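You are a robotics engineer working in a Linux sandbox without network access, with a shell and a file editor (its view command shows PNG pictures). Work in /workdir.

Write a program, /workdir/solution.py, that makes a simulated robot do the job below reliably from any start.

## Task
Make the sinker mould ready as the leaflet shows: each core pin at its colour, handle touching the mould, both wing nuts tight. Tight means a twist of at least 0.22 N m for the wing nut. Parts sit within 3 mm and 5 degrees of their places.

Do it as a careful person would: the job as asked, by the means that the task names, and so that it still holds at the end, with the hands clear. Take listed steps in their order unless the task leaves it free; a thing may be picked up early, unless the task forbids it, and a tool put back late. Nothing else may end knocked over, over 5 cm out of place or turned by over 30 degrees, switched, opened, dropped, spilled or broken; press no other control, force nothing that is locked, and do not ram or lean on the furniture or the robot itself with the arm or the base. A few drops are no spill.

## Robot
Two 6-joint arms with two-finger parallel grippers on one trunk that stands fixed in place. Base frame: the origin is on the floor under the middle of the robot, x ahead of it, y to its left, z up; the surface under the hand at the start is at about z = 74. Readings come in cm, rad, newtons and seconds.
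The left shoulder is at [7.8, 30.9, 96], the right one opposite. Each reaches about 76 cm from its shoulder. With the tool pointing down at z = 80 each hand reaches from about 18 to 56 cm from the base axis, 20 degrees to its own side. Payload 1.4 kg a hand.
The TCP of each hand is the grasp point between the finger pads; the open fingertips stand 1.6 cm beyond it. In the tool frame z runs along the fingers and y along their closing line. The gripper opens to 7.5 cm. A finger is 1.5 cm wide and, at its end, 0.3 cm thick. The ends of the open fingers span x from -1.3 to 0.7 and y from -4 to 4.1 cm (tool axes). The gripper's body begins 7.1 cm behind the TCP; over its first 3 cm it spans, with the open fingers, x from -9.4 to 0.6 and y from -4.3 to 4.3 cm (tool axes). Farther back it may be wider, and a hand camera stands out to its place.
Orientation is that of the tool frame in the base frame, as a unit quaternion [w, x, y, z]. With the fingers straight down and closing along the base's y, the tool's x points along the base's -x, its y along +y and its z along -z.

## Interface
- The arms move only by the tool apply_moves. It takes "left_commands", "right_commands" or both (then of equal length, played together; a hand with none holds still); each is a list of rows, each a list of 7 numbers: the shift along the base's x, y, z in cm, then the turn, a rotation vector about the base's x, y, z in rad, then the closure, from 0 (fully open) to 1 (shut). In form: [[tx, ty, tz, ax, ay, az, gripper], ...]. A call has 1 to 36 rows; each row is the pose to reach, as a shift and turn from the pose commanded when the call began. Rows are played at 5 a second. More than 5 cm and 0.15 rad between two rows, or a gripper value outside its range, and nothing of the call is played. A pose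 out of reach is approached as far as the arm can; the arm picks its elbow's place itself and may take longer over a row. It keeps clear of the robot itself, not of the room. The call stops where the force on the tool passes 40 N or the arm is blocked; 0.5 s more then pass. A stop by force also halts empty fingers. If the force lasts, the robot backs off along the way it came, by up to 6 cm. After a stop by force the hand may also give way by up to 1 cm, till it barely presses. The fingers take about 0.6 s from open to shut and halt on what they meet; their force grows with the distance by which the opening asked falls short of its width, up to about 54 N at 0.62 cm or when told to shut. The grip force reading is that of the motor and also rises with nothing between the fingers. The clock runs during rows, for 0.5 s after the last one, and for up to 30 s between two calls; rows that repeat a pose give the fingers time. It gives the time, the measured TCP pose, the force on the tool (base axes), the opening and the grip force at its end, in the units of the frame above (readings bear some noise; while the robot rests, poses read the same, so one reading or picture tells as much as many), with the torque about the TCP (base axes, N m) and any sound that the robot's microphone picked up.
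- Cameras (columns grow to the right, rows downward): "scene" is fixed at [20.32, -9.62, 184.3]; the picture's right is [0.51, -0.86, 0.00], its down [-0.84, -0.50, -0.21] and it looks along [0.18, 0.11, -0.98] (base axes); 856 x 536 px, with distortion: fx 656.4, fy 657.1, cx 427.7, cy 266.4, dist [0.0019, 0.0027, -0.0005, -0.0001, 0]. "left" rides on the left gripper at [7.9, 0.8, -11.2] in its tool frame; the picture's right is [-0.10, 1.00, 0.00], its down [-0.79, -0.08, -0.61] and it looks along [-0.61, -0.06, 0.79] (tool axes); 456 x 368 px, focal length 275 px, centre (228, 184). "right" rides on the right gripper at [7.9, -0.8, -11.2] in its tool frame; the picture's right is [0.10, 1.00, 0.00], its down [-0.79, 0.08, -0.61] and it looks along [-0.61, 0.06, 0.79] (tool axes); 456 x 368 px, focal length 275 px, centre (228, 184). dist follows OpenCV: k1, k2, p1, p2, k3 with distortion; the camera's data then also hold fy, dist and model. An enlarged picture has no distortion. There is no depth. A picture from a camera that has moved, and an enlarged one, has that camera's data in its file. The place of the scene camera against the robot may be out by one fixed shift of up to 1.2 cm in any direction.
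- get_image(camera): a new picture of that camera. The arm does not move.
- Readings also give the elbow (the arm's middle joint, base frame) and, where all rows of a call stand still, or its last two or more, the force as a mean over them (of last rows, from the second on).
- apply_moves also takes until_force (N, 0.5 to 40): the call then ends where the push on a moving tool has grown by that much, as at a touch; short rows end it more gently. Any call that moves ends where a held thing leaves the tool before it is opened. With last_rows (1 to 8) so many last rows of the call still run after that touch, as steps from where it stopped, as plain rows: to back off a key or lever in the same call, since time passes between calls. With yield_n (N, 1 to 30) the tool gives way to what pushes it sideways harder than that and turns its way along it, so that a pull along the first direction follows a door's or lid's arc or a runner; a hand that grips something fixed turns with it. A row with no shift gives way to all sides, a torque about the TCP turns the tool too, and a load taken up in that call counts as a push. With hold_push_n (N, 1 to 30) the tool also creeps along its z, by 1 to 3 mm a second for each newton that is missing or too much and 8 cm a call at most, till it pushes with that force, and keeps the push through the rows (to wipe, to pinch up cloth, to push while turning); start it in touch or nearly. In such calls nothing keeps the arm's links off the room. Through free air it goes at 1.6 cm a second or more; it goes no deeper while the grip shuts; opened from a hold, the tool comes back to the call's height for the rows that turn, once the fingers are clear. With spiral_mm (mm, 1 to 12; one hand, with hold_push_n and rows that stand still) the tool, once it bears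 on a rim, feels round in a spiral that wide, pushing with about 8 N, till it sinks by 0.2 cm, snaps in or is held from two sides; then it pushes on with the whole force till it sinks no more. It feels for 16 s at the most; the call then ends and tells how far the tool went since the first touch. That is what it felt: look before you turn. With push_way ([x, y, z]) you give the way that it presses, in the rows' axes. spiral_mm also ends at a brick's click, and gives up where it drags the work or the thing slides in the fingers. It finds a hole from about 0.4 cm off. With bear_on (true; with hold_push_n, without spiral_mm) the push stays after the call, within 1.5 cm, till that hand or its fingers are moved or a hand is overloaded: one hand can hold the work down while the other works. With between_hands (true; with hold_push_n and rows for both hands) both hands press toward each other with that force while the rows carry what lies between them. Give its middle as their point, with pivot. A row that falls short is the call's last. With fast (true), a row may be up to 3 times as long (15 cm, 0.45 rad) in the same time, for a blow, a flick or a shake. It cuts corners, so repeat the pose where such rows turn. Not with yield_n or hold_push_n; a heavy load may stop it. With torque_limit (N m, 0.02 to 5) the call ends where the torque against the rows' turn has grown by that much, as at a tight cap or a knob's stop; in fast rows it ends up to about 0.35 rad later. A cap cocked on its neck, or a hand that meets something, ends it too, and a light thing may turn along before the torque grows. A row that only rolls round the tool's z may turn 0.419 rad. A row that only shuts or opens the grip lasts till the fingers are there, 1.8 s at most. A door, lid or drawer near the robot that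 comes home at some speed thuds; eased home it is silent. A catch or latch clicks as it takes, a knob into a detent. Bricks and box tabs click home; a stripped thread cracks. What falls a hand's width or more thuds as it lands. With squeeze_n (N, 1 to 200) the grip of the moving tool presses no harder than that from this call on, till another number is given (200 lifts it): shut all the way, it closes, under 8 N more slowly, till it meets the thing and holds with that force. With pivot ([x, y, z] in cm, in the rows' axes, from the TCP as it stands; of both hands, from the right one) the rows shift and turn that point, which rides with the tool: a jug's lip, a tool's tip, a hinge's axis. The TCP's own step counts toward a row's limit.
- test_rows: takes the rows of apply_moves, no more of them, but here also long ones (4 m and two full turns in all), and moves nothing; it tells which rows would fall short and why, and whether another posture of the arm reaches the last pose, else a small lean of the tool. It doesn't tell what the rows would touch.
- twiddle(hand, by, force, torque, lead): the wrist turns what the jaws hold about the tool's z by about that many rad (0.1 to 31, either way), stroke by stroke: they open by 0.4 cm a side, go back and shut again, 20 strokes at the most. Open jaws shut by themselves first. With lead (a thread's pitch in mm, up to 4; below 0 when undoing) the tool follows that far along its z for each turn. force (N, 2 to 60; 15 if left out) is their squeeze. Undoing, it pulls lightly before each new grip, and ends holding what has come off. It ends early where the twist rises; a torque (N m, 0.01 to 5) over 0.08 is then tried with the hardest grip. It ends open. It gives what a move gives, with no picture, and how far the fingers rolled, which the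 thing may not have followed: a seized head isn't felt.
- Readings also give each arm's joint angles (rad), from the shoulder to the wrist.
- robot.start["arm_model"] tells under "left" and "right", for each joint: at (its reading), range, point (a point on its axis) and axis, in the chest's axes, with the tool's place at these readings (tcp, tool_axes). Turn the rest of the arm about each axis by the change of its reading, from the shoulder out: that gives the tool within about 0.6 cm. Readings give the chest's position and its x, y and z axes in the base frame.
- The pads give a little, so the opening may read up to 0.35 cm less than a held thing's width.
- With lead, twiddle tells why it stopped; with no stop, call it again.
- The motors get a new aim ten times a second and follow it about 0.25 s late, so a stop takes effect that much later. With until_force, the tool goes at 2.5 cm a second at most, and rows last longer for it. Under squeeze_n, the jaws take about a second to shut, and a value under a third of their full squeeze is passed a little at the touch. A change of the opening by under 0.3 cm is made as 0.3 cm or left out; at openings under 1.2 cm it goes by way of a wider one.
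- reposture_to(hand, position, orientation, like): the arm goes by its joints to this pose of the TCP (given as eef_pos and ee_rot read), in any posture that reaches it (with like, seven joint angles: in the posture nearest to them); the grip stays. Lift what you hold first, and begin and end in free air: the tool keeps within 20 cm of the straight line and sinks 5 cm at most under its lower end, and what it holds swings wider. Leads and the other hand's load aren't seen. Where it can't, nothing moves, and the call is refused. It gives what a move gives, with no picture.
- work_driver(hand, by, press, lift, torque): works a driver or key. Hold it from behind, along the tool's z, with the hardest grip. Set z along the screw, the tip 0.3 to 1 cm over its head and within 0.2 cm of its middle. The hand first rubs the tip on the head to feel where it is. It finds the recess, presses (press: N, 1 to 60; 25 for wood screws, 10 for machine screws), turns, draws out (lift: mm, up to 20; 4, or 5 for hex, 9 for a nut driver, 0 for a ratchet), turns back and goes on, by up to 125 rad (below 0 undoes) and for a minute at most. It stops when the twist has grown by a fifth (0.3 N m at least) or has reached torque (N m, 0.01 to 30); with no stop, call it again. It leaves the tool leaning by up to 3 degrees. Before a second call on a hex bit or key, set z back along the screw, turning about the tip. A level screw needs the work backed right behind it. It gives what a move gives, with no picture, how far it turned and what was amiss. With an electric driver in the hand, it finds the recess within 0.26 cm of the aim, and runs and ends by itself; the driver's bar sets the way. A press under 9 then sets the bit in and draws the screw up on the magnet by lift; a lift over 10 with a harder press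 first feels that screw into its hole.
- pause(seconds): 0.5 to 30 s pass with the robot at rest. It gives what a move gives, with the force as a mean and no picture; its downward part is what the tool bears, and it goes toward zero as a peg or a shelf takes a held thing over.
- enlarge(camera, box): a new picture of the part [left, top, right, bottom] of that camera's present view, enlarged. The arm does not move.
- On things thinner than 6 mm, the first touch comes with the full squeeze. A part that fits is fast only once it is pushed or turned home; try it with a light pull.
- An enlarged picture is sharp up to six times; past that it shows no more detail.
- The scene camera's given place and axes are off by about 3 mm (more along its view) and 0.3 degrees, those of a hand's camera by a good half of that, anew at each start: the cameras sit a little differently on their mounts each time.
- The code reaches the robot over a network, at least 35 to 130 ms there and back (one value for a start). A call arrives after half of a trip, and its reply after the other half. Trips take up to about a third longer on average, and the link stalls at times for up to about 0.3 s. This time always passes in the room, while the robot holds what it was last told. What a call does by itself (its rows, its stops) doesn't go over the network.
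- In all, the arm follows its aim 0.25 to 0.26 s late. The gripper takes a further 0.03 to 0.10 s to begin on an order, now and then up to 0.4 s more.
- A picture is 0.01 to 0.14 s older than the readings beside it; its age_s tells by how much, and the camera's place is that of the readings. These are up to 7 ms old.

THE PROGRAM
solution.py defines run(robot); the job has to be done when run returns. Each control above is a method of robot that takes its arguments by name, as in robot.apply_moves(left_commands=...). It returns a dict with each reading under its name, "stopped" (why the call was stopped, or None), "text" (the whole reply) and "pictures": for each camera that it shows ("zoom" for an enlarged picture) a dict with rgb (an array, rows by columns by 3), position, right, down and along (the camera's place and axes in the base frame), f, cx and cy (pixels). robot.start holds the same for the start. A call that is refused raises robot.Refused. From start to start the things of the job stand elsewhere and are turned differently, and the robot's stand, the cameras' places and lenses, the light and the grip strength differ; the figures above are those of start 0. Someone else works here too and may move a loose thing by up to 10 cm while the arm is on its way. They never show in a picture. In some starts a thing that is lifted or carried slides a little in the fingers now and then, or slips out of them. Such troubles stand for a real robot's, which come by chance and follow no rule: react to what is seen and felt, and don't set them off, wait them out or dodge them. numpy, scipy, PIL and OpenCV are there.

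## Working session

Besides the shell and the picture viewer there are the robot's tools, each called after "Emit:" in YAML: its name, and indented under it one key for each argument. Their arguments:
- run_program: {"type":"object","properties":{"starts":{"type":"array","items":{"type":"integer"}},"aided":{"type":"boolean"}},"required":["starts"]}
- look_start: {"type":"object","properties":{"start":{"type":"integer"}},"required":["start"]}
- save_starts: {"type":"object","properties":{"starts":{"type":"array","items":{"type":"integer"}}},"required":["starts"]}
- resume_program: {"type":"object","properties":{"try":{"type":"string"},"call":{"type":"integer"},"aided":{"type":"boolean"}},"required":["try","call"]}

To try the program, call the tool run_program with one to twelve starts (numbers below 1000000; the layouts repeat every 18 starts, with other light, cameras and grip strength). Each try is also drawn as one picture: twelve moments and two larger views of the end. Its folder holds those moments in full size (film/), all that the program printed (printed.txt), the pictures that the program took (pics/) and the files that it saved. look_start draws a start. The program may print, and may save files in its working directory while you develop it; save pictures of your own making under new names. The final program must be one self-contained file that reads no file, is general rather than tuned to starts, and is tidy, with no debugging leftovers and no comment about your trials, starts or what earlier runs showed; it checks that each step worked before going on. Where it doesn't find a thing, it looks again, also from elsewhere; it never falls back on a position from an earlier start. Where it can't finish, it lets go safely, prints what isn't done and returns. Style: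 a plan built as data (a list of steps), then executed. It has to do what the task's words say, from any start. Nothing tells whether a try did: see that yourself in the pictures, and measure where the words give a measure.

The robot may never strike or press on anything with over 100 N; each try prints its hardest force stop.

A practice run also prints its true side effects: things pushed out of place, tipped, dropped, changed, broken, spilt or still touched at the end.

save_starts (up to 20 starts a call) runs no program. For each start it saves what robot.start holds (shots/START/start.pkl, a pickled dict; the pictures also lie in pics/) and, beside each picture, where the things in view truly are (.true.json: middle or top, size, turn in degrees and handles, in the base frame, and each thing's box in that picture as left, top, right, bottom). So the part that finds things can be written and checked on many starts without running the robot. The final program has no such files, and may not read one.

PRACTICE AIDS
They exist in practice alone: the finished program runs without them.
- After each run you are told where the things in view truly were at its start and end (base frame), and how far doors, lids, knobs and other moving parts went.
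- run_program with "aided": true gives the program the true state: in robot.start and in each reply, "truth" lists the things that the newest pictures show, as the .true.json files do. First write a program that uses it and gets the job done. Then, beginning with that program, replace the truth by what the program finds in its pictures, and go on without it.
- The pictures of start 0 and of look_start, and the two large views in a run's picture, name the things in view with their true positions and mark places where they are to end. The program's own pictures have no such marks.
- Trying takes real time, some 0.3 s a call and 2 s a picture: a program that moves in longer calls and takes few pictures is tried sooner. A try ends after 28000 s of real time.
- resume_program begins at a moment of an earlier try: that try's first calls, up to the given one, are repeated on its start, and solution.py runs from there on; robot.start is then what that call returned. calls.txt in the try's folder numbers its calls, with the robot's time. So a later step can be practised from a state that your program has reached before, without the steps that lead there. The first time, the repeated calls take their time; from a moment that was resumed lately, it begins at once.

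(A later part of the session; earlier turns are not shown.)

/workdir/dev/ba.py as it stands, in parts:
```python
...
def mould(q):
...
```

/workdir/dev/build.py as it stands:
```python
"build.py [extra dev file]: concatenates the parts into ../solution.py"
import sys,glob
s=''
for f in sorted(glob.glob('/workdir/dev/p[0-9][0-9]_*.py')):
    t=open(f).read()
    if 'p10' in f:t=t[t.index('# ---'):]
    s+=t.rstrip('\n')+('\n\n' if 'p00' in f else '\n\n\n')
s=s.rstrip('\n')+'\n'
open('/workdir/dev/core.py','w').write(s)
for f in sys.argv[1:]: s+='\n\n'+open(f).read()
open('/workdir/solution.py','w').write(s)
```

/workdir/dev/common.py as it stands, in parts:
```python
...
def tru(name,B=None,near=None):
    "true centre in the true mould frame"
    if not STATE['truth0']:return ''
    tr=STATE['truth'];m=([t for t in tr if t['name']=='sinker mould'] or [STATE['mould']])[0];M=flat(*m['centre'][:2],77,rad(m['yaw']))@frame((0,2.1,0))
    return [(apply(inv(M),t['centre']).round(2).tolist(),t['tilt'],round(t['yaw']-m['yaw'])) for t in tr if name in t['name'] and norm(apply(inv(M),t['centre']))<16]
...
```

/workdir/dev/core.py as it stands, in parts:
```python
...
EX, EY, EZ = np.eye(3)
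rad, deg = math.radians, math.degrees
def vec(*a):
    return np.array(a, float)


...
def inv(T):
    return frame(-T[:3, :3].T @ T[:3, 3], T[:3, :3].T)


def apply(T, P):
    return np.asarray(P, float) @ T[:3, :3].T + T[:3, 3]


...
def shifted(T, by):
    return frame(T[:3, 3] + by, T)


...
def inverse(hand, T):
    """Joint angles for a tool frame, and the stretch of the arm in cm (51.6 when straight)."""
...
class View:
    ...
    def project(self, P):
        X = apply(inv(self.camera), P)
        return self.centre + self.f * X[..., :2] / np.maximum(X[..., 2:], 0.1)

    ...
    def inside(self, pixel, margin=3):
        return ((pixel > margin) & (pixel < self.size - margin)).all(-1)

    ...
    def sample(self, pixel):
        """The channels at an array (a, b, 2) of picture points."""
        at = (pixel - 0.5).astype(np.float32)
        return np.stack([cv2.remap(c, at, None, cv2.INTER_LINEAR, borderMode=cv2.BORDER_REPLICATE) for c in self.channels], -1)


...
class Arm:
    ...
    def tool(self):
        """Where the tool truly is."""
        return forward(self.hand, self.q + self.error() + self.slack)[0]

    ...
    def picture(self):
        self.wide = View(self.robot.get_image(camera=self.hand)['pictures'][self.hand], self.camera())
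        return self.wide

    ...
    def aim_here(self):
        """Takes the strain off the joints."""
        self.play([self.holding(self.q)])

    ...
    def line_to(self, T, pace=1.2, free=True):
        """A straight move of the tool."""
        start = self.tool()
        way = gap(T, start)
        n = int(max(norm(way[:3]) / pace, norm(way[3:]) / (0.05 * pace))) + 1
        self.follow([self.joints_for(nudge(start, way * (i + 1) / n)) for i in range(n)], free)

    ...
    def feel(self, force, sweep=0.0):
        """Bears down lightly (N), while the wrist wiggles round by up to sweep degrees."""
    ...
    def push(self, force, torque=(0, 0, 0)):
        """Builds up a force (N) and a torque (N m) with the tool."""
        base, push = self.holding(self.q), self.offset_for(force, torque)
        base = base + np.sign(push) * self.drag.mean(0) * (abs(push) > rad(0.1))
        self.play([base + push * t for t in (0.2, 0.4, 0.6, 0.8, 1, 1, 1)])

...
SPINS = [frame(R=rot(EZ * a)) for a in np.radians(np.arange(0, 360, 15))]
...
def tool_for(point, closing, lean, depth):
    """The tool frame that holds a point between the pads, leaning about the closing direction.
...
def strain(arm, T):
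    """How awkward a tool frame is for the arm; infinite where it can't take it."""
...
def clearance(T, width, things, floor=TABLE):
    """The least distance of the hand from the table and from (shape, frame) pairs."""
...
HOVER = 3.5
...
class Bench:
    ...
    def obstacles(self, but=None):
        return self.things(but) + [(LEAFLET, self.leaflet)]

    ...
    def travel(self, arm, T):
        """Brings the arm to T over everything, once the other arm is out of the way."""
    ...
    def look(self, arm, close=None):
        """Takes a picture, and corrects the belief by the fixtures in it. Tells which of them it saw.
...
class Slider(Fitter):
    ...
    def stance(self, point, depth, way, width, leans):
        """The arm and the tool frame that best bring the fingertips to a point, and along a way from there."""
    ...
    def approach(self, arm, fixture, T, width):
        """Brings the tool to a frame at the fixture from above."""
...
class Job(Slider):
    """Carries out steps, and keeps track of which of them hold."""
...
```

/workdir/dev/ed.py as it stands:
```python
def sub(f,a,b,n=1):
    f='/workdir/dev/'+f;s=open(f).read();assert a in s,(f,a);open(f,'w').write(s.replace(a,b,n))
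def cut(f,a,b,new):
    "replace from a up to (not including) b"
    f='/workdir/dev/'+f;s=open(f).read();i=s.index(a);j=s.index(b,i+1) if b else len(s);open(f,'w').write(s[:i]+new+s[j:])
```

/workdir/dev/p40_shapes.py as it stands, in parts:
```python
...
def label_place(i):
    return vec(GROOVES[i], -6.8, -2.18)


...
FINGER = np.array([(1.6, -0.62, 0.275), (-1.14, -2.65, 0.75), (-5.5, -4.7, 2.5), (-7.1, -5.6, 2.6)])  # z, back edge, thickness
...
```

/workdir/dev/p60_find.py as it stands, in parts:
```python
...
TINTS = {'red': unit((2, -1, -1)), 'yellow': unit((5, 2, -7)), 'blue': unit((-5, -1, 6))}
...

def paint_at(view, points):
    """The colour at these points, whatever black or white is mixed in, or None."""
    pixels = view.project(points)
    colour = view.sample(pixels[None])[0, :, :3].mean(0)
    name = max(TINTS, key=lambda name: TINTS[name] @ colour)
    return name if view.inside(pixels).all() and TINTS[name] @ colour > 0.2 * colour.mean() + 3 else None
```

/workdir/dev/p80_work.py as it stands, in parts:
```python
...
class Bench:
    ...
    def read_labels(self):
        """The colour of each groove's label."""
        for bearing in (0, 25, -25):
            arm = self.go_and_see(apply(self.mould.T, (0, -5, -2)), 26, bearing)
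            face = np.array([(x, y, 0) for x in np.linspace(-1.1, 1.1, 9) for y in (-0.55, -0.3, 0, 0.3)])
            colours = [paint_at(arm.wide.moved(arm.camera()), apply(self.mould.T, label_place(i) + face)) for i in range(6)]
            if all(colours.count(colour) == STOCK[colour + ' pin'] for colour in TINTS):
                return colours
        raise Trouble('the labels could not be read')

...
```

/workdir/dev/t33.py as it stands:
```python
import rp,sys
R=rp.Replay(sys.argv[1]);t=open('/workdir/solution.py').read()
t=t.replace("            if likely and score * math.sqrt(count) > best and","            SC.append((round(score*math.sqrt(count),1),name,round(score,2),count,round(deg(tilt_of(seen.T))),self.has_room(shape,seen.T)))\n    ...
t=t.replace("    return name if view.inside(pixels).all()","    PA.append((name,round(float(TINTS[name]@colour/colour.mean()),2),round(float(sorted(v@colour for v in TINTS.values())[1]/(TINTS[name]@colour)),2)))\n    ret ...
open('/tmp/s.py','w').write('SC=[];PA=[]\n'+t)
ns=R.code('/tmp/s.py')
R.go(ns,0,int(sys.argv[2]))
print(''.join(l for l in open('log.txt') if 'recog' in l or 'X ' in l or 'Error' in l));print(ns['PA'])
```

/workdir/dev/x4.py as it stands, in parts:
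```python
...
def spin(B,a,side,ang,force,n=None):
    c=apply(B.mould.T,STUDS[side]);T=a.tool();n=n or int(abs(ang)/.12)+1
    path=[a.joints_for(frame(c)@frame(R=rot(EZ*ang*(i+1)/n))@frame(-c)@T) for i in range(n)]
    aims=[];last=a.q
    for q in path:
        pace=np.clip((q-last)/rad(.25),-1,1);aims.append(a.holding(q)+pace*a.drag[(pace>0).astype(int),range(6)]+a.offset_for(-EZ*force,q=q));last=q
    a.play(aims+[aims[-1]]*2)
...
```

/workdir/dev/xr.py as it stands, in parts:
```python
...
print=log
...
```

```bash
cd /workdir/dev; cat > e.py <<'EOF'
from ed import *
cut('p60_find.py','def paint_at(',None,'''def paint_at(view, points):
    """The colour at these points, whatever black or white is mixed in, or None."""
    pixels = view.project(points)
    shown = view.inside(pixels)
    colour = shown @ view.sample(pixels[None])[0, :, :3]
    name = max(TINTS, key=lambda name: TINTS[name] @ colour)
    return name if shown.mean() > 0.35 and TINTS[name] @ colour > 0.18 * colour.mean() else None
''')
EOF
python e.py; python build.py xr.py; sed -i 's/    return name if view.inside(pixels).all()/    return name if shown.mean()/g' t33.py
./r t33.py 038_start5 92; for s in 17 6 7 9; do ./r t33.py 038_start$s 135; done
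```

```text
91 [(7.5, 'dowel', 0.7, 115, 1, np.True_), (7.0, 'dowel', 0.66, 113, 1, np.True_)] [(7.5, 'dowel', 0.7, 115, 1, np.True_), (0.4, 'nut', 0.07, 33, 66, np.True_)]
replay ends at 92 apply_moves
[91 24s] recognise [38.53 36.08 75.09] -> ('dowel', array([38.31, 35.64, 76.6 ]), 1, 9) cpu 4.3

[('blue', 0.32, -0.77), ('red', 0.65, 0.77), ('yellow', 0.86, 0.7), ('red', 0.66, 0.77), ('blue', 0.35, -0.77), ('yellow', 0.91, 0.71), ('yellow', 0.82, 0.71), ('red', 0.96, 0.74), ('blue', 0.57, -0.75), ('blue', 0.55, -0.75), ('yellow', 0.88, 0.72), ('red', 1.04, 0.74)]
91 [(12.2, 'dowel', 0.92, 175, 0, np.True_), (12.2, 'dowel', 0.92, 175, 0, np.True_)] [(12.2, 'dowel', 0.92, 175, 0, np.True_), (0.2, 'nut', 0.04, 42, 68, np.True_)]
102 [(14.5, 'nut', 0.91, 252, 89, np.True_), (14.3, 'nut', 0.9, 251, 89, np.True_)] [(14.5, 'nut', 0.91, 252, 89, np.True_)]
108 [(14.5, 'nut', 0.93, 240, 2, np.True_), (14.3, 'nut', 0.93, 239, 2, np.True_)] [(14.5, 'nut', 0.93, 240, 2, np.True_)]
replay ends at 135 enlarge
[91 25s] recognise [69.43 31.18 73.96] -> ('dowel', array([67.37, 30.95, 75.4 ]), 0, 18) cpu 4.9
[102 28s] recognise [ 36.55 -38.85  73.96] -> ('nut', array([ 38.05, -39.8 ,  74.85]), 89, -65) cpu 3.4
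[108 31s] recognise [ 39.23 -26.27  73.96] -> ('nut', array([ 38.66, -26.94,  74.53]), 2, -131) cpu 3.4

[('blue', 0.38, -0.75), ('red', 0.59, 0.72), ('yellow', 0.83, 0.7), ('red', 0.61, 0.72), ('blue', 0.44, -0.75), ('yellow', 0.85, 0.7), ('yellow', 0.83, 0.71), ('red', 0.95, 0.72), ('blue', 0.67, -0.74), ('blue', 0.67, -0.74), ('yellow', 0.86, 0.7), ('red', 1.02, 0.72)]
91 [(11.3, 'dowel', 0.97, 137, 1, np.True_), (11.2, 'dowel', 0.97, 135, 1, np.True_)] [(11.3, 'dowel', 0.97, 137, 1, np.True_), (0.2, 'nut', 0.04, 36, 78, np.True_)]
102 [(14.4, 'nut', 0.96, 228, 1, np.True_), (14.3, 'nut', 0.95, 229, 1, np.True_)] [(14.4, 'nut', 0.96, 228, 1, np.True_)]
108 [(14.2, 'nut', 0.93, 233, 2, np.True_), (14.2, 'nut', 0.93, 233, 2, np.True_)] [(14.2, 'nut', 0.93, 233, 2, np.True_)]
replay ends at 135 apply_moves
[91 27s] recognise [45.37 43.98 73.96] -> ('dowel', array([44.96, 42.81, 75.39]), 1, -12) cpu 4.6
[102 30s] recognise [ 54.33 -37.99  75.11] -> ('nut', array([ 54.08, -38.34,  75.73]), 1, 131) cpu 3.1
[108 34s] recognise [ 44.09 -35.25  73.96] -> ('nut', array([ 44.91, -33.57,  74.54]), 1, -128) cpu 3.9

[('blue', 0.34, -0.75), ('red', 0.54, 0.75), ('yellow', 0.88, 0.7), ('red', 0.57, 0.75), ('blue', 0.34, -0.74), ('yellow', 0.89, 0.7), ('yellow', 0.81, 0.67), ('red', 0.95, 0.73), ('blue', 0.66, -0.76), ('blue', 0.65, -0.76), ('yellow', 0.83, 0.67), ('red', 1.01, 0.73)]
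91 [(12.6, 'dowel', 0.96, 174, 1, np.True_), (0.6, 'dowel', 0.09, 50, 103, np.True_)] [(12.6, 'dowel', 0.96, 174, 1, np.True_), (0.4, 'nut', 0.06, 45, 108, np.True_)]
102 [(15.3, 'nut', 1.0, 234, 1, np.True_), (15.1, 'nut', 0.99, 233, 1, np.True_)] [(15.3, 'nut', 1.0, 234, 1, np.True_)]
8, in run
  File "<string>", line 2609, in take_stock
  File "<string>", line 2578, in g
  File "<string>", line 1782, in take_stock
  File "<string>", line 1717, in hunt
  File "<string>", line 57, in recognise
  File "<string>", line 1697, in recognise
ValueError: max() iterable argument is empty

calls 108 real 31 s cpu 32


[91 27s] recognise [67.34 44.86 73.97] -> ('dowel', array([63.91, 44.47, 76.59]), 1, 1) cpu 5.1
[102 31s] recognise [ 53.63 -42.79  75.17] -> ('nut', array([ 52.1 , -41.91,  75.73]), 1, -37) cpu 3.5
  File "<string>", line 57, in recognise
  File "<string>", line 1697, in recognise
ValueError: max() iterable argument is empty

[('blue', 0.22, -0.67), ('red', 0.61, 0.77), ('yellow', 0.75, 0.65), ('red', 0.61, 0.77), ('blue', 0.24, -0.64), ('yellow', 0.93, 0.77), ('yellow', 0.78, 0.67), ('red', 0.91, 0.72), ('blue', 0.67, -0.75), ('blue', 0.64, -0.76), ('yellow', 0.8, 0.66), ('red', 1.0, 0.73)]
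91 [(10.5, 'dowel', 0.91, 134, 1, np.True_), (10.4, 'dowel', 0.9, 133, 1, np.True_)] [(10.5, 'dowel', 0.91, 134, 1, np.True_), (0.2, 'nut', 0.04, 34, 67, np.False_)]
102 [(14.6, 'nut', 1.0, 214, 0, np.True_), (14.6, 'nut', 1.0, 214, 0, np.True_)] [(14.6, 'nut', 1.0, 214, 0, np.True_)]
108 [(14.1, 'nut', 0.91, 242, 1, np.True_), (14.1, 'nut', 0.91, 242, 1, np.True_)] [(14.1, 'nut', 0.91, 242, 1, np.True_)]
replay ends at 135 apply_moves
[91 29s] recognise [41.62 12.07 73.96] -> ('dowel', array([41.61, 13.7 , 75.39]), 1, -16) cpu 5.4
[102 32s] recognise [ 45.62 -37.13  75.12] -> ('nut', array([ 46.17, -37.21,  75.72]), 0, 92) cpu 3.7
[108 36s] recognise [ 48.4  -55.8   73.96] -> ('nut', array([ 47.89, -56.02,  74.65]), 1, 14) cpu 4.0

[('blue', 0.4, -0.76), ('red', 0.56, 0.72), ('yellow', 0.81, 0.68), ('red', 0.59, 0.73), ('blue', 0.44, -0.75), ('yellow', 0.85, 0.69), ('yellow', 0.8, 0.68), ('red', 0.92, 0.71), ('blue', 0.7, -0.74), ('blue', 0.68, -0.74), ('yellow', 0.83, 0.69), ('red', 0.97, 0.72)]
```

```bash
cd /workdir/dev; cat > e.py <<'EOF'
from ed import *
sub('p60_find.py','def paint_at(view, points):','def paint_at(view, points, least=0.2):')
sub('p60_find.py','''is mixed in, or None."""''','''is mixed in; None if it is less than so strong."""''')
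sub('p60_find.py','> 0.18 * colour.mean()','> least * colour.mean()')
sub('p80_work.py','label_place(i) + face)) for i','label_place(i) + face), 0.05) for i')
EOF
python e.py; W=230 N=70 ./L 038_start6 672 915; W=230 N=70 ./L 038_start6 1560 1777
```

```text
[672 450s] < miss yellow pin [ 0.02 -0.01  0.01][-0.9 -0.1 -0.1] [([7.5, -1.2, 0.0], 0, 0)] 
[672 450s] CHECKPOINT before top within reach
[672 451s] CHECKPOINT before top on the mould
[674 452s] < miss dowel None [([-9.8, 1.5, -0.2], 0, -11)] 
[677 454s] < miss dowel [ 0.02 -0.01 -0.08][-2.   1.   0.2] [([-9.8, 1.5, -0.2], 0, -11)] 
[678 454s] < miss dowel [ 0.   -0.   -0.04][-0.8  1.  -0.5] [([9.8, 1.6, -0.2], 0, 137)] 
[679 455s] < miss blue pin [ 0.03 -0.01  0.02][0.3 0.1 0.6] [([-7.5, -1.3, 0.0], 0, 1)] 
[680 455s] < miss red pin [ 0.02 -0.    0.02][-0.3 -0.2  0.2] [([-4.5, -1.3, 0.0], 0, 1)] 
[681 456s] < miss yellow pin [ 0.02 -0.01  0.03][-0.   0.4  0.3] [([-1.5, -1.2, 0.0], 0, 1)] 
[682 456s] < miss red pin [ 0.01 -0.01  0.02][-0.1  1.   0.5] [([1.5, -1.2, 0.0], 0, 1)] 
[683 457s] < miss blue pin [-0.01  0.02 -0.03][0.2 0.1 0.1] [([4.4, -1.2, 0.0], 0, 0)] 
[684 457s] < miss yellow pin [-0.01 -0.01 -0.  ][-1.  -0.1 -1.2] [([7.5, -1.2, 0.0], 0, 0)] 
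[684 458s] < plan_route top [ 59.8 -32.1  76.9] tilt 0 yaw -82 right cost 3.4 lean 14 w 5.8 open 7.5 rel 7.2 goal lean 0 goal lean 14 stop None 
[700 469s] < pick w 5.72 held [-0.01  0.18  1.76] vs plan [-0.01  0.01 -0.02 -0.    0.   -0.01] 
[717 482s] < align [-0.08  0.06  3.69] z-axis [0.   0.01 1.  ] F [ 1.4  0.7 -5.2] [([-0.1, -0.0, 4.5], 0, 0)] 
[721 487s] < engage [ 0.09 -0.08  2.48] z-axis [-0.    0.02  1.  ] F [ 0.9  0.6 -1.8] [([0.1, -0.1, 3.2], 1, 0)] 
[725 495s] < sink [ 0.02 -0.11  0.54] z-axis [0.   0.01 1.  ] F [ 1.6  1.5 -1.7] [([0.0, -0.1, 1.3], 1, 0)] 
[734 502s]   ! apply_moves stopped in row 7 (right hand): the force on the tool passed its limit at 40 N (the readings are from after the stop); the commanded pose is now the measured one
[737 503s] < press [([0.0, -0.0, 0.7], 0, 0)] 
[738 504s] < miss top [-0.03  0.03 -0.12][-0.9  0.1 -0.3] [([0.0, -0.0, 0.7], 0, 0)] 
[739 504s] < miss dowel [0. 0. 0.][0. 0. 0.] [([-9.8, 1.5, -0.2], 1, -11)] 
[740 504s] < miss dowel [0. 0. 0.][0. 0. 0.] [([9.7, 1.6, -0.2], 0, 139)] 
[741 505s] < miss blue pin [ 0.01 -0.02 -0.02][-0.9  0.  -0.4] [([-7.5, -1.3, 0.0], 0, 0)] 
[742 505s] < miss red pin [ 0.01 -0.1  -0.03][-0.  -0.6 -0.6] [([-4.5, -1.4, 0.0], 0, 0)] 
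[743 506s] < miss yellow pin [-0.01 -0.39 -0.01][-0.4  1.4 -1. ] [([-1.5, -1.6, 0.0], 20, 0)] 
[746 508s] < miss yellow pin [ 0.02 -0.37 -0.03][-2.2 -0.3  0.1] [([-1.5, -1.6, 0.0], 20, 0)] 
[749 510s] < miss yellow pin [ 0.02 -0.35 -0.03][ 1.  -0.1 -1.8] [([-1.5, -1.6, 0.0], 20, 0)] 
[752 512s] < miss yellow pin [-0.02 -0.38 -0.  ][-1.6 -1.  -0.2] [([-1.5, -1.6, 0.0], 20, 0)] 
[788 545s] < mend True 
[789 546s] < miss yellow pin [-0.02 -0.3  -0.01][-1.  -0.4 -0.9] [([-1.5, -1.5, 0.0], 20, 0)] 
[792 548s] < miss yellow pin [-0.02 -0.29 -0.02][-1.3 -0.1 -1.3] [([-1.5, -1.5, 0.0], 20, 0)] 
[795 551s] < miss yellow pin [-0.03 -0.27 -0.01][-1.1 -0.4 -1. ] [([-1.5, -1.5, 0.0], 20, 0)] 
[798 553s] < miss yellow pin [-0.03 -0.24 -0.04][3.4 0.4 1.2] [([-1.5, -1.5, 0.0], 20, 0)] 
[827 578s] < mend True 
[828 579s] < miss yellow pin [-0.04 -0.23 -0.01][-1.2  0.  -1.1] [([-1.5, -1.5, 0.0], 20, 0)] 
[831 581s] < miss yellow pin [-0.03 -0.21 -0.03][-1.4 -1.3 -1.4] [([-1.5, -1.5, 0.0], 20, 0)] 
[834 583s] < miss yellow pin [-0.04 -0.2  -0.01][-1.  -0.3 -1.4] [([-1.5, -1.5, 0.0], 20, 0)] 
[837 586s] < miss yellow pin [-0.04 -0.19 -0.05][2.  0.4 0.1] [([-1.5, -1.5, 0.0], 20, 0)] 
[867 613s] < mend True 
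[868 613s] < miss yellow pin [-0.05 -0.21 -0.01][-1.7 -0.1 -1.3] [([-1.5, -1.4, 0.0], 20, -1)] 
[871 616s] < miss yellow pin [-0.05 -0.17 -0.04][-1.2 -0.7 -1.5] [([-1.5, -1.4, 0.0], 20, -1)] 
[874 618s] < miss yellow pin [-0.05 -0.17 -0.01][-1.3 -0.1 -1.5] [([-1.5, -1.4, 0.0], 20, -1)] 
[877 620s] < miss yellow pin [-0.04 -0.16 -0.06][ 1.5  0.4 -0.1] [([-1.5, -1.4, 0.0], 20, -1)] 
[904 642s] < mend True 
[905 643s] < miss yellow pin [-0.02 -0.13 -0.01][-2.   0.4 -1. ] [([-1.5, -1.3, 0.0], 20, 0)] 
[906 644s] < miss red pin [ 0.03 -0.15  0.02][-1.6  0.  -0.6] [([1.5, -1.3, 0.0], 20, 1)] 
[909 646s] < miss red pin [ 0.01 -0.1   0.01][-1.7  0.1 -0.5] [([1.5, -1.3, 0.0], 20, 1)] 
[910 646s] < miss blue pin [-0.02 -0.08 -0.03][-0.8  0.  -0.9] [([4.5, -1.3, 0.0], 0, 0)] 
[911 647s] < miss yellow pin None [([7.5, -1.3, 0.0], 0, 0)] 
[914 649s] < miss yellow pin [-0.02 -0.05 -0.03][-1.   0.  -0.9] [([7.5, -1.3, 0.0], 0, 0)] 
[914 649s] CHECKPOINT before clamp board in its place
[914 649s] CHECKPOINT before left washer on its stud
[915 650s] < miss top None [([0.0, 0.1, 0.7], 0, 0)] 
[1571 1351s] SURPRISE slice(48, 51, None) [0.8  0.8  0.07]
[1571 1351s] < drag right mould [11.4 -2.8 -1. ] [6.32 0.06 0.  ] play 0.9 lean 42 -> [55.5   1.34] -82 F [-3.4 -1.   3.5] 
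[1576 1355s] < check_fixtures [55.65  0.28] -82.0 [([53.6, -0.2, 77.1], -82.0)] 
[1578 1356s] < miss blue pin [ 0.03 -0.04 -0.04][-0.  -0.2 -0.2] [([-7.54, -1.14, 0.0], 0, 0)] 
[1579 1357s] < miss red pin [ 0.03 -0.06 -0.04][-1.7 -0.6  1.4] [([-4.51, -1.16, 0.0], 0, 0)] 
[1580 1357s] < miss yellow pin [-0.01 -0.11  0.01][-2.6  1.3  0.2] [([-1.5, -1.28, 0.0], 20, -1)] 
[1583 1358s] < miss yellow pin [-0.01 -0.17  0.01][-2.6 -0.2  0.4] [([-1.5, -1.28, 0.0], 20, -1)] 
[1586 1360s] < miss yellow pin [ 0.   -0.11 -0.01][-2.3  0.4  1.6] [([-1.5, -1.28, 0.0], 20, -1)] 
[1589 1362s] < miss yellow pin [-0.02 -0.16 -0.01][-4.1 -0.6 -1. ] [([-1.5, -1.28, 0.0], 20, -1)] 
[1617 1377s] < mend True 
[1618 1377s] < miss yellow pin [ 0.02 -0.15 -0.01][-4.3 -0.5  0. ] [([-1.49, -1.18, 0.0], 20, -1)] 
[1621 1379s] < miss yellow pin [ 0.02 -0.11 -0.02][-2.8 -0.8  0.9] [([-1.49, -1.18, 0.0], 20, -1)] 
[1624 1380s] < miss yellow pin [ 0.   -0.09 -0.01][-2.4  0.2  2.5] [([-1.49, -1.18, 0.0], 20, -1)] 
[1627 1382s] < miss yellow pin [ 0.04 -0.14 -0.  ][-3.6 -0.8 -0.2] [([-1.49, -1.18, 0.0], 20, -1)] 
[1654 1395s] < mend True 
[1655 1395s] < miss yellow pin [-0.02 -0.17 -0.01][-3.8 -0.4 -0.8] [([-1.6, -1.27, 0.0], 20, -1)] 
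[1658 1397s] < miss yellow pin [-0.02 -0.15  0.01][-2.8 -0.5  0.3] [([-1.6, -1.27, 0.0], 20, -1)] 
[1661 1399s] < miss yellow pin [-0.01 -0.12  0.02][-2.5  0.3  1.7] [([-1.6, -1.27, 0.0], 20, -1)] 
[1664 1400s] < miss yellow pin [-0.01 -0.15 -0.01][-4.  -0.4 -1. ] [([-1.6, -1.27, 0.0], 20, -1)] 
[1687 1412s] < mend True 
[1688 1412s] < miss yellow pin [-0.01 -0.16 -0.01][-4.  -0.4 -0.6] [([-1.5, -1.28, 0.0], 20, -1)] 
[1691 1414s] < miss yellow pin [-0.01 -0.15  0.01][-2.8 -0.4  0.8] [([-1.5, -1.28, 0.0], 20, -1)] 
[1694 1415s] < miss yellow pin [ 0.   -0.09 -0.01][-2.3  0.5  2. ] [([-1.5, -1.28, 0.0], 20, -1)] 
[1697 1417s] < miss yellow pin [ 0.03 -0.15 -0.01][-4.1 -1.5 -0.7] [([-1.5, -1.28, 0.0], 20, -1)] 
[1727 1432s] < mend True 
[1728 1433s] < miss yellow pin [-0.03 -0.17 -0.01][-3.8 -0.7 -0.7] [([-1.6, -1.27, 0.0], 22, -1)] 
[1731 1434s] < miss yellow pin [-0.01 -0.15  0.01][-3.1 -0.5  0.6] [([-1.6, -1.27, 0.0], 22, -1)] 
[1734 1435s] < miss yellow pin [-0.   -0.11  0.  ][-2.5  0.3  1.9] [([-1.6, -1.27, 0.0], 22, -1)] 
[1737 1437s] < miss yellow pin [-0.03 -0.15 -0.01][-4.4 -1.2 -0.8] [([-1.6, -1.27, 0.0], 22, -1)] 
[1738 1437s] < miss red pin [ 0.03 -0.14  0.01][-2.7  0.1 -1.1] [([1.54, -1.21, 0.0], 20, 0)] 
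[1741 1439s] < miss red pin [-0.02 -0.11  0.01][-2.2  0.9  0.8] [([1.54, -1.21, 0.0], 20, 0)] 
[1742 1439s] < miss blue pin [-0.05 -0.09  0.01][-1.4  0.1 -1.5] [([4.45, -1.31, 0.0], 0, -1)] 
[1743 1439s] < miss yellow pin [-0.13 -0.07 -0.02][-2.3 -0.6 -0.2] [([7.38, -1.32, 0.0], 0, -1)] 
[1743 1439s] < miss top [-0.07  0.07 -0.05][0.1 0.  0.1] [([-0.0, 0.02, 0.7], 0, 0)] 
[1744 1440s] < miss washer None [([-11.4, -0.6, 1.6], 0, 225)] 
[1747 1441s] < miss washer None [([-11.4, -0.6, 1.6], 0, 225)] 
[1751 1444s] < miss washer None [([-11.4, -0.6, 1.6], 0, 225)] 
[1754 1446s] < miss washer None [([-11.4, -0.6, 1.6], 0, 225)] 
[1755 1446s] < miss washer None [([11.4, -0.77, 1.6], 0, 210)] 
[1758 1447s] < miss washer None [([11.4, -0.77, 1.6], 0, 210)] 
[1762 1451s] < miss washer None [([11.4, -0.77, 1.6], 0, 210)] 
[1765 1452s] < miss washer None [([11.4, -0.77, 1.6], 0, 210)] 
[1766 1452s] < miss nut None [([-11.39, -0.5, 2.8], 0, -81)] 
[1770 1454s] < miss nut [0. 0. 0.][0. 0. 0.] [([-11.39, -0.5, 2.8], 0, -81)] 
[1771 1454s] < miss nut None [([11.4, -0.77, 2.8], 0, 99)] 
[1775 1457s] < miss nut [0. 0. 0.][0. 0. 0.] [([11.4, -0.77, 2.8], 0, 99)] 
[1777 1458s] The mould is ready.
```

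```bash
cd /workdir/dev; for r in 038_start17 038_start6 038_start7 038_start9 032_start1/ 032_start16 032_start3; do echo == $r; f=/workdir/runs/${r%/}/log.txt; awk '/plan_route top/{p=1} /before (clamp|left washer)/{p=0} p' $f | grep -E "plan_route top|< pick|< sink|< press|miss top|stopped" | cut -c1-170; awk '/< press/{p=1} /before (clamp|left washer)/{p=0} p' $f | grep "miss.* pin" | grep -o -E "\(\[-?[0-9.]+, -?[0-9.]+" | tr -d '([' | uniq | tr '\n' ';'; echo; done
```

```text
== 038_start17
[574 383s] < plan_route top [ 53.1 -27.4  76.9] tilt 0 yaw -94 right cost 3.5 lean 21 w 5.8 open 7.5 rel 7.2 goal lean 0 goal lean 21 stop None 
[591 392s] < pick w 5.71 held [0.13 0.18 1.79] vs plan [-0.22  0.01 -0.06 -0.01 -0.02  0.02] 
[622 419s] < sink [-0.01 -0.06  0.72] z-axis [-0.    0.01  1.  ] F [ 5.6  5.4 -5.5] [([0.03, -0.1, 1.4], 0, 0)] 
[635 434s] < press [([0.03, 0.0, 1.0], 7, 0)] 
[636 435s] < miss top [ 0.02 -0.02  0.24][-7.   0.2 -0.1] [([0.03, 0.0, 1.0], 7, 0)] 
[638 437s] < miss top [ 0.03 -0.01  0.29][-7.   0.2  0.1] [([0.03, 0.0, 1.0], 7, 0)] 
[640 438s] < miss top None [([0.03, 0.0, 1.0], 7, 0)] 
[642 440s] < miss top [ 0.06 -0.03  0.3 ][-7.3  0.1 -0.1] [([0.03, 0.0, 1.0], 7, 0)] 
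[647 445s]   ! apply_moves stopped in row 5 (right hand): the force on the tool passed its limit at 40 N (the readings are from after the stop); the commanded pose is now
[650 446s] < press [([0.03, -0.1, 0.7], 0, 0)] 
[651 447s] < miss top [ 0.04 -0.01 -0.08][-0.5  0.2 -0.3] [([0.03, -0.1, 0.7], 0, 0)] 
-7.43, -1.36;-4.43, -1.35;-1.43, -1.25;1.57, -1.24;4.57, -1.24;7.57, -1.24;
== 038_start6
[684 458s] < plan_route top [ 59.8 -32.1  76.9] tilt 0 yaw -82 right cost 3.4 lean 14 w 5.8 open 7.5 rel 7.2 goal lean 0 goal lean 14 stop None 
[700 469s] < pick w 5.72 held [-0.01  0.18  1.76] vs plan [-0.01  0.01 -0.02 -0.    0.   -0.01] 
[725 495s] < sink [ 0.02 -0.11  0.54] z-axis [0.   0.01 1.  ] F [ 1.6  1.5 -1.7] [([0.0, -0.1, 1.3], 1, 0)] 
[734 502s]   ! apply_moves stopped in row 7 (right hand): the force on the tool passed its limit at 40 N (the readings are from after the stop); the commanded pose is now
[737 503s] < press [([0.0, -0.0, 0.7], 0, 0)] 
[738 504s] < miss top [-0.03  0.03 -0.12][-0.9  0.1 -0.3] [([0.0, -0.0, 0.7], 0, 0)] 
-7.5, -1.3;-4.5, -1.4;-1.5, -1.6;-1.5, -1.5;-1.5, -1.4;-1.5, -1.3;1.5, -1.3;4.5, -1.3;7.5, -1.3;
== 038_start7
[635 452s] < plan_route top [ 62.2 -33.8  76.9] tilt 0 yaw -86 right cost 3.6 lean 14 w 5.8 open 7.5 rel 7.2 goal lean 0 goal lean 14 stop None 
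[651 463s] < pick w 5.71 held [-0.    0.17  1.88] vs plan [-0.   -0.    0.1  -0.   -0.   -0.02] 
[681 487s] < sink [-0.01 -0.13  0.98] z-axis [-0.    0.01  1.  ] F [ 2.3  2.8 -6.2] [([0.08, -0.09, 1.7], 1, 0)] 
[691 500s]   ! apply_moves stopped in row 21 (right hand): the force on the tool passed its limit at 40 N (the readings are from after the stop); the commanded pose is no
[694 501s] < press [([-0.02, -0.08, 0.7], 0, 0)] 
[695 502s] < miss top [ 0.01 -0.03 -0.05][-0.1  0.2 -0.1] [([-0.02, -0.08, 0.7], 0, 0)] 
-7.45, -1.25;-4.53, -1.26;-1.5, -1.28;1.53, -1.3;4.47, -1.21;7.49, -1.23;
== 038_start9
[654 455s] < plan_route top [ 55.1 -35.   76.9] tilt 0 yaw -88 right cost 2.0 lean 0 w 5.6 open 7.5 rel 7.0 goal lean 0 goal lean 0 stop None 
[664 465s] < pick w 5.58 held [0.11 0.   1.7 ] vs plan [ 0.1   0.   -0.05  0.    0.01 -0.  ] 
[694 493s] < sink [ 0.03 -0.14  0.62] z-axis [-0.    0.01  1.  ] F [ 5.6  4.6 -6.1] [([0.0, -0.1, 1.4], 0, 0)] 
[707 512s] < press [([0.01, 0.0, 0.7], 0, 0)] 
[708 513s] < miss top [ 0.01  0.04 -0.11][-0.7  0.1 -0.3] [([0.01, 0.0, 0.7], 0, 0)] 
-7.47, -1.31;-4.46, -1.27;-1.46, -1.32;1.45, -1.27;4.45, -1.23;7.45, -1.29;
== 032_start1/
[764 509s] < plan_route top [ 58.3 -24.7  76.9] tilt 0 yaw -94 right cost 3.5 lean 21 w 5.8 open 7.5 rel 7.2 goal lean 0 goal lean 21 stop None 
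[778 516s] < pick w 5.7 held [0.19 0.18 1.78] vs plan [-0.16  0.01 -0.08 -0.   -0.02  0.02] 
[794 535s] < sink [ 0.03 -0.07  0.75] z-axis [-0.    0.01  1.  ] F [ 2.2  1.2 -6.1] [([0.11, -0.0, 1.4], 0, 0)] 
[806 544s] < press [([0.11, -0.0, 1.0], 7, 0)] 
[807 544s] < miss top [ 0.01 -0.02  0.23][-7.3  0.1  0. ] [([0.11, -0.0, 1.0], 7, 0)] 
[809 545s] < miss top [ 0.02 -0.01  0.31][-6.9  0.2  0.3] [([0.11, -0.0, 1.0], 7, 0)] 
[811 547s] < miss top [-0.    0.01  0.29][-6.2  0.4  0. ] [([0.11, -0.0, 1.0], 7, 0)] 
[813 548s] < miss top [ 0.03 -0.03  0.3 ][-7.2  0.4  0.2] [([0.11, -0.0, 1.0], 7, 0)] 
[821 555s] < press [([0.01, 0.0, 1.0], 7, 0)] 
[822 555s] < miss top [ 0.02 -0.02  0.23][-7.1  0.2 -0. ] [([0.01, 0.0, 1.0], 7, 0)] 
[824 556s] < miss top [ 0.02 -0.01  0.27][-6.9  0.3  0.2] [([0.01, 0.0, 1.0], 7, 0)] 
[826 557s] < miss top [-0.01  0.    0.29][-6.2  0.3 -0. ] [([0.01, 0.0, 1.0], 7, 0)] 
[828 558s] < miss top [ 0.02 -0.02  0.29][-7.1  0.4  0.2] [([0.01, 0.0, 1.0], 7, 0)] 
[836 565s] < press [([0.02, 0.1, 0.7], 0, 1)] 
[837 565s] < miss top [ 0.04  0.03 -0.05][-0.4  0.1 -0.2] [([0.02, 0.1, 0.7], 0, 1)] 
-7.47, -1.31;-4.46, -1.27;-1.46, -1.22;1.55, -1.18;4.56, -1.14;7.56, -1.19;
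== 032_start16
[606 407s] < plan_route top [ 55.2 -33.8  76.9] tilt 0 yaw -107 right cost 1.8 lean 16 w 5.6 open 7.5 rel 7.0 goal lean 0 goal lean 16 stop None 
[624 416s] < pick w 5.59 held [0.42 0.   1.99] vs plan [ 0.09  0.    0.15 -0.    0.   -0.02] 
[649 443s] < sink [-0.03 -0.09  0.55] z-axis [0.   0.01 1.  ] F [3.3 1.7 2.3] [([0.09, 0.01, 1.4], 0, 0)] 
[661 452s] < press [([-0.02, 0.1, 1.0], 7, 0)] 
[662 453s] < miss top [-0.   -0.04  0.28][-7.3 -0.1 -0.1] [([-0.02, 0.1, 1.0], 7, 0)] 
[664 454s] < miss top [-0.   -0.01  0.29][-7.   0.2  0. ] [([-0.02, 0.1, 1.0], 7, 0)] 
[666 455s] < miss top [-0.03 -0.03  0.29][-6.4  0.  -0.1] [([-0.02, 0.1, 1.0], 7, 0)] 
[668 457s] < miss top [ 0.01 -0.02  0.32][-7.3  0.1  0. ] [([-0.02, 0.1, 1.0], 7, 0)] 
[676 464s] < press [([-0.02, 0.1, 1.0], 7, 0)] 
[677 465s] < miss top [ 0.02 -0.03  0.3 ][-7.  -0.1 -0.1] [([-0.02, 0.1, 1.0], 7, 0)] 
[679 466s] < miss top [ 0.   -0.02  0.29][-6.8  0.2  0.1] [([-0.02, 0.1, 1.0], 7, 0)] 
[681 467s] < miss top [-0.02 -0.02  0.28][-6.2  0.1 -0. ] [([-0.02, 0.1, 1.0], 7, 0)] 
[683 469s] < miss top [ 0.01 -0.02  0.32][-7.2  0.1  0. ] [([-0.02, 0.1, 1.0], 7, 0)] 
[691 476s] < press [([-0.01, 0.0, 1.0], 7, 0)] 
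[692 477s] < miss top [ 0.   -0.03  0.27][-7.  -0.1 -0.2] [([-0.01, 0.0, 1.0], 7, 0)] 
[694 478s] < miss top [-0.   -0.02  0.29][-6.8  0.2  0.1] [([-0.01, 0.0, 1.0], 7, 0)] 
[696 479s] < miss top [-0.02 -0.02  0.27][-6.1  0.1 -0.1] [([-0.01, 0.0, 1.0], 7, 0)] 
[698 481s] < miss top [ 0.01 -0.02  0.32][-7.1  0.2  0.1] [([-0.01, 0.0, 1.0], 7, 0)] 
[706 488s] < press [([-0.01, 0.0, 1.0], 7, 0)] 
[707 488s] < miss top [ 0.02 -0.02  0.27][-6.8 -0.  -0.2] [([-0.01, 0.0, 1.0], 7, 0)] 
[709 490s] < miss top [ 0.   -0.01  0.29][-6.6  0.1  0.1] [([-0.01, 0.0, 1.0], 7, 0)] 
[711 491s] < miss top [-0.02 -0.02  0.26][-5.9  0.2 -0. ] [([-0.01, 0.0, 1.0], 7, 0)] 
[713 493s] < miss top [ 0.02 -0.02  0.31][-7.   0.1  0. ] [([-0.01, 0.0, 1.0], 7, 0)] 
[752 524s] < plan_route top [45.9  2.1 78. ] tilt 7 yaw -91 left cost 1.7 lean 25 w 5.6 open 7.5 rel 7.0 goal lean 0 goal lean 24 stop None 
[764 531s] < pick w 5.57 held [ 0.42 -0.01  1.86] vs plan [-0.05 -0.01  0.04  0.   -0.01 -0.01] 
[806 575s] < sink [-0.23 -0.03  0.19] z-axis [ 0.01 -0.    1.  ] F [-5.5  2.7 -2.3] [([-0.0, -0.1, 1.2], 1, 0)] 
[818 583s] < press [([-0.0, -0.1, 0.7], 0, 0)] 
[819 584s] < miss top [-0.07  0.02 -0.09][-0.2 -0.1  0.1] [([-0.0, -0.1, 0.7], 0, 0)] 
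-7.45, -1.29;-4.45, -1.33;-1.45, -1.27;1.56, -1.32;4.56, -1.26;7.57, -1.3;-7.45, -1.29;-4.45, -1.33;-1.44, -1.37;1.46, -1.32;4.47, -1.37;7.47, -1.31;
== 032_start3
[581 402s] < plan_route top [ 57.6 -39.   76.9] tilt 0 yaw -100 right cost 3.1 lean 8 w 5.7 open 7.5 rel 7.1 goal lean 0 goal lean 8 stop None 
[600 413s] < pick w 5.7 held [-0.01  0.11  1.62] vs plan [-0.01  0.01  0.13 -0.   -0.   -0.01] 
[640 447s] < sink [-0.02  0.03  1.31] z-axis [-0.01  0.    1.  ] F [ 2.1  1.3 -5.5] [([0.13, 0.01, 2.0], 1, 0)] 
[652 457s] < press [([0.13, 0.01, 1.0], 7, 0)] 
[653 457s] < miss top [ 0.03 -0.03  0.26][-7.6  0.1 -0.2] [([0.13, 0.01, 1.0], 7, 0)] 
[655 458s] < miss top [ 0.01 -0.03  0.25][-7.3  0.1  0. ] [([0.13, 0.01, 1.0], 7, 0)] 
[657 460s] < miss top [0.01 0.   0.19][-6.7  0.4  0. ] [([0.13, 0.01, 1.0], 7, 0)] 
[659 461s] < miss top [ 0.05 -0.02  0.3 ][-7.6 -0.  -0. ] [([0.13, 0.01, 1.0], 7, 0)] 
[667 469s] < press [([0.03, 0.0, 0.7], 0, 0)] 
[668 469s] < miss top [ 0.01 -0.01 -0.04][-0.9 -0.1 -0.1] [([0.03, 0.0, 0.7], 0, 0)] 
-7.44, -1.16;-4.44, -1.15;-1.43, -1.25;1.57, -1.24;4.57, -1.24;7.57, -1.24;
```

```bash
cd /workdir/dev; cat > x7.py <<'EOF'
class Done(BaseException):pass
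def state(s,arm,tag):
    arm.picture();log('STATE',tag,tru('top'),[t[0][1] for t in tru('pin')],'F',arm.force,'tip',apply(inv(s.mould.T)@arm.tool(),(0,0,1.6)))
def press(self, point):
    at = apply(self.mould.T, point)
    options = [(arm, tool_for(at, spin[:3, 1], rad(lean), 0)) for arm in self.arms.values() for spin in SPINS for lean in range(0, 47, 9)]
    cost, arm, T = min(((strain(arm, T) + (arm is not self.active) + abs(inverse(arm.hand, T)[0][5]), arm, T) for arm, T in options
                        if clearance(shifted(T, 0.6 * EZ), 0, self.obstacles()) > 0.3), key=lambda option: option[0])
    arm.closure = 1.0
    self.travel(arm, shifted(T, 2.5 * EZ))
    self.look(arm);state(self,arm,'before')
    arm.line_to(shifted(T, apply(self.mould.T, point) - at + 0.5 * EZ), 0.5)
    arm.feel(4);state(self,arm,'feel')
    for f in ((0,4,-5),(0,6,-7),(0,8,-9),(0,10,-11)):
        with contextlib.suppress(Stopped):
            arm.push(self.mould.T[:3, :3] @ vec(*f))
        state(self,arm,f)
        arm.aim_here()
    arm.line_to(shifted(arm.tool(), HOVER * EZ), 0.8, free=False);state(self,arm,'after')
    raise Done
Job.press=press
_run2=run
def run(robot):
    try:_run2(robot)
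    except Done:builtins.print(''.join(l[:200] for l in open('log.txt') if 'STATE' in l or 'sink' in l or 'stopped' in l))
EOF
echo 038_start17/ck562.pkl > resume.txt; python build.py xr.py x7.py
```

```text
(no output)
```

Emit:
resume_program:
  try: "038_start17"
  call: 562
  aided: true

```text
start 17: the program ran to its end; ended at 718 s after 92 calls; force stops 0; side effects: none; picture: runs/039_start17/film.png
truly, at the start (base frame, cm): sinker mould middle [45.5, 6.1, 77.1], turned -92.0 degrees; blue core pin middle [49.9, 39.7, 76.8], turned -83.0 degrees; red core pin middle [49.5, 43.3, 76.8], turned -83.0 degrees; yellow core pin middle [49.0, 46.9, 76.8], turned -83.0 degrees; red core pin middle [51.3, 29.0, 76.8], turned -83.0 degrees; blue core pin middle [50.4, 36.2, 76.8], turned -83.0 degrees; yellow core pin middle [50.8, 32.6, 76.8], turned -83.0 degrees; brass dowel middle [58.1, 43.0, 76.6], turned 97.0 degrees; brass dowel middle [67.7, 31.2, 75.4], turned -142.0 degrees; mould top middle [53.6, -27.3, 76.9], turned -94.0 degrees; thick washer middle [45.4, -16.6, 76.1], turned 86.0 degrees; thick washer middle [45.0, -21.6, 76.1], turned 86.0 degrees; wing nut middle [39.1, -26.8, 75.0], turned 50.0 degrees; wing nut middle [38.1, -39.8, 74.9], turned -66.0 degrees; pin board middle [51.4, 38.1, 75.5], turned -83.0 degrees; clamp board middle [49.1, -26.9, 75.2], turned -94.0 degrees
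truly, at the end (base frame, cm): sinker mould middle [45.5, 6.1, 77.1], turned -92.0 degrees; blue core pin middle [46.2, 1.5, 77.0], turned -91.0 degrees; red core pin middle [46.3, 4.5, 77.0], turned -91.0 degrees; yellow core pin middle [46.4, 7.6, 77.0], turned -91.0 degrees; red core pin middle [46.4, 10.6, 77.0], turned -91.0 degrees; blue core pin middle [46.6, 13.5, 77.0], turned -91.0 degrees; yellow core pin middle [46.1, -1.4, 77.0], turned -91.0 degrees; brass dowel middle [49.4, 15.8, 76.8], turned 96.0 degrees; brass dowel middle [48.9, -3.8, 76.8], turned 167.0 degrees; mould top middle [47.6, 6.0, 78.0], turned -92.0 degrees; thick washer middle [45.4, -16.6, 76.1], turned 86.0 degrees; thick washer middle [45.0, -21.6, 76.1], turned 86.0 degrees; wing nut middle [39.1, -26.8, 75.0], turned 50.0 degrees; wing nut middle [38.1, -39.8, 74.9], turned -66.0 degrees; leaflet middle [76.9, 6.5, 87.3], turned -84.0 degrees; clamp board middle [49.1, -26.9, 75.2], turned -94.0 degrees
[630 248s] < sink [-0.1  -0.02  1.19] z-axis [-0.01 -0.    1.  ] F [ 5.9  6.6 -4.6] [([-0.07, -0.1, 1.9], 1, 1)] 
[637 252s] STATE before [([0.03, 0.0, 1.0], 7, 0)] [-1.24, -1.24, -1.25, -1.26, -1.26, -1.14] F [-1.1  0.   0. ] tip [-0.02 -1.35  3.66]
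[640 255s] STATE feel [([0.03, 0.0, 1.0], 7, 0)] [-1.24, -1.24, -1.25, -1.26, -1.26, -1.14] F [-3.6 -2.7  6.3] tip [-0.27 -1.25  2.09]
[642 257s] STATE (0, 4, -5) [([0.03, 0.0, 1.0], 7, 0)] [-1.24, -1.24, -1.25, -1.26, -1.26, -1.14] F [-2.   0.4  9.4] tip [-0.04 -0.37  1.98]
[645 259s] STATE (0, 6, -7) [([0.03, 0.0, 1.0], 7, 0)] [-1.24, -1.24, -1.25, -1.26, -1.26, -1.24] F [-5.9 -2.1  8.5] tip [0.49 1.32 1.76]
[648 262s] STATE (0, 8, -9) [([0.03, 0.0, 1.0], 7, 0)] [-1.24, -1.24, -1.25, -1.36, -1.26, -1.24] F [-0.2  1.7  3.2] tip [2.63 4.26 0.16]
[651 264s] STATE (0, 10, -11) [([0.03, 0.0, 1.0], 7, 0)] [-1.24, -1.24, -1.25, -1.36, -1.26, -1.24] F [-0.6  0.5  3.9] tip [ 5.76  6.66 -2.23]
[654 266s] STATE after [([0.03, 0.0, 1.0], 7, 0)] [-1.24, -1.24, -1.25, -1.36, -1.26, -1.24] F [ 2.2  0.7 -1.4] tip [5.77 6.64 0.66]
```

```bash
cd /workdir/dev; cat > e.py <<'EOF'
from ed import *
cut('x7.py','def press(','Job.press','''def press(self, point):
    ahead,point=self.mould.T[:3,1],apply(self.mould.T,(0,-2.8,1.2))
    arm, T = self.stance(point - 1.5 * ahead, 0.3, ahead, 0, (35, 40))
    self.approach(arm, self.mould, T, 0);state(self,arm,'before')
    play=ahead @ (point - apply(arm.tool(), (FINGER[0, 1], 0, FINGER[0, 0])))
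    arm.line_to(shifted(arm.tool(),ahead*(play-0.1)),0.4);state(self,arm,'touch %.2f'%play)
    for f in ((0,2,0),(0,4,0),(0,6,0),(0,8,0),(0,10,0)):
        with contextlib.suppress(Stopped):
            arm.push(self.mould.T[:3, :3] @ vec(*f))
        state(self,arm,f)
        arm.aim_here()
    arm.line_to(shifted(arm.tool(), -0.5*ahead), 0.5, free=False)
    arm.line_to(shifted(arm.tool(), HOVER * EZ), 0.8, free=False);state(self,arm,'after')
    raise Done
''')
EOF
python e.py; python build.py xr.py x7.py
```

```text
(no output)
```

Emit:
resume_program:
  try: "038_start17"
  call: 562
  aided: true

```text
start 17: the program ran to its end; ended at 698 s after 83 calls; force stops 0; side effects: none; picture: runs/040_start17/film.png
truly, at the start (base frame, cm): sinker mould middle [45.5, 6.1, 77.1], turned -92.0 degrees; blue core pin middle [49.9, 39.7, 76.8], turned -83.0 degrees; red core pin middle [49.5, 43.3, 76.8], turned -83.0 degrees; yellow core pin middle [49.0, 46.9, 76.8], turned -83.0 degrees; red core pin middle [51.3, 29.0, 76.8], turned -83.0 degrees; blue core pin middle [50.4, 36.2, 76.8], turned -83.0 degrees; yellow core pin middle [50.8, 32.6, 76.8], turned -83.0 degrees; brass dowel middle [58.1, 43.0, 76.6], turned 97.0 degrees; brass dowel middle [67.7, 31.2, 75.4], turned -142.0 degrees; mould top middle [53.6, -27.3, 76.9], turned -94.0 degrees; thick washer middle [45.4, -16.6, 76.1], turned 86.0 degrees; thick washer middle [45.0, -21.6, 76.1], turned 86.0 degrees; wing nut middle [39.1, -26.8, 75.0], turned 50.0 degrees; wing nut middle [38.1, -39.8, 74.9], turned -66.0 degrees; pin board middle [51.4, 38.1, 75.5], turned -83.0 degrees; clamp board middle [49.1, -26.9, 75.2], turned -94.0 degrees
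truly, at the end (base frame, cm): sinker mould middle [45.5, 6.1, 77.1], turned -92.0 degrees; blue core pin middle [46.2, 1.5, 77.0], turned -91.0 degrees; red core pin middle [46.3, 4.5, 77.0], turned -91.0 degrees; yellow core pin middle [46.4, 7.5, 77.0], turned -91.0 degrees; red core pin middle [46.4, 10.5, 77.0], turned -92.0 degrees; blue core pin middle [46.6, 13.5, 77.0], turned -92.0 degrees; yellow core pin middle [46.2, -1.5, 77.0], turned -92.0 degrees; brass dowel middle [49.4, 15.8, 76.8], turned 98.0 degrees; brass dowel middle [48.9, -3.8, 76.8], turned 167.0 degrees; mould top middle [47.6, 6.0, 78.0], turned -92.0 degrees; thick washer middle [45.4, -16.6, 76.1], turned 86.0 degrees; thick washer middle [45.0, -21.6, 76.1], turned 86.0 degrees; wing nut middle [39.1, -26.8, 75.0], turned 50.0 degrees; wing nut middle [38.1, -39.8, 74.9], turned -66.0 degrees; leaflet middle [76.9, 6.5, 87.3], turned -84.0 degrees; clamp board middle [49.1, -26.9, 75.2], turned -94.0 degrees
[616 32s] < sink [-0.03 -0.04  0.93] z-axis [-0. -0.  1.] F [ 2.   2.2 -6.3] [([-0.07, -0.1, 1.6], 1, 1)] 
[625 37s] STATE before [([0.03, 0.0, 1.0], 7, 0)] [-1.24, -1.24, -1.25, -1.26, -1.26, -1.14] F [-1.  -1.6  0.2] tip [-0.27 -3.98  1.37]
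[627 37s] STATE touch 0.84 [([0.03, 0.0, 1.0], 7, 0)] [-1.24, -1.24, -1.25, -1.26, -1.26, -1.14] F [-0.4  1.3  0.6] tip [-0.44 -3.25  1.53]
[629 39s] STATE (0, 2, 0) [([0.03, 0.0, 1.0], 7, 0)] [-1.24, -1.24, -1.25, -1.26, -1.26, -1.14] F [-2.8 -0.6 -3.4] tip [-0.3  -3.09  1.58]
[632 41s] STATE (0, 4, 0) [([0.03, 0.0, 1.0], 7, 0)] [-1.24, -1.24, -1.25, -1.36, -1.26, -1.14] F [-5.2  0.9 -3.6] tip [-0.25 -2.98  1.66]
[635 43s] STATE (0, 6, 0) [([0.03, 0.0, 1.0], 7, 0)] [-1.24, -1.24, -1.25, -1.36, -1.26, -1.14] F [-5.6  1.4 -3.6] tip [-0.21 -2.9   1.69]
[638 45s] STATE (0, 8, 0) [([0.03, 0.0, 1.0], 7, 0)] [-1.24, -1.24, -1.25, -1.35, -1.26, -1.14] F [-9.9  0.2 -2.7] tip [-0.14 -2.8   1.72]
[641 48s] STATE (0, 10, 0) [([0.03, 0.0, 1.0], 7, 0)] [-1.24, -1.24, -1.25, -1.35, -1.26, -1.14] F [-10.9   0.7  -2.7] tip [-0.12 -2.71  1.8 ]
[645 50s] STATE after [([0.03, 0.0, 1.0], 7, 0)] [-1.24, -1.24, -1.25, -1.35, -1.26, -1.14] F [ 0.   0.8 -0.4] tip [-0.07 -3.69  4.39]
```

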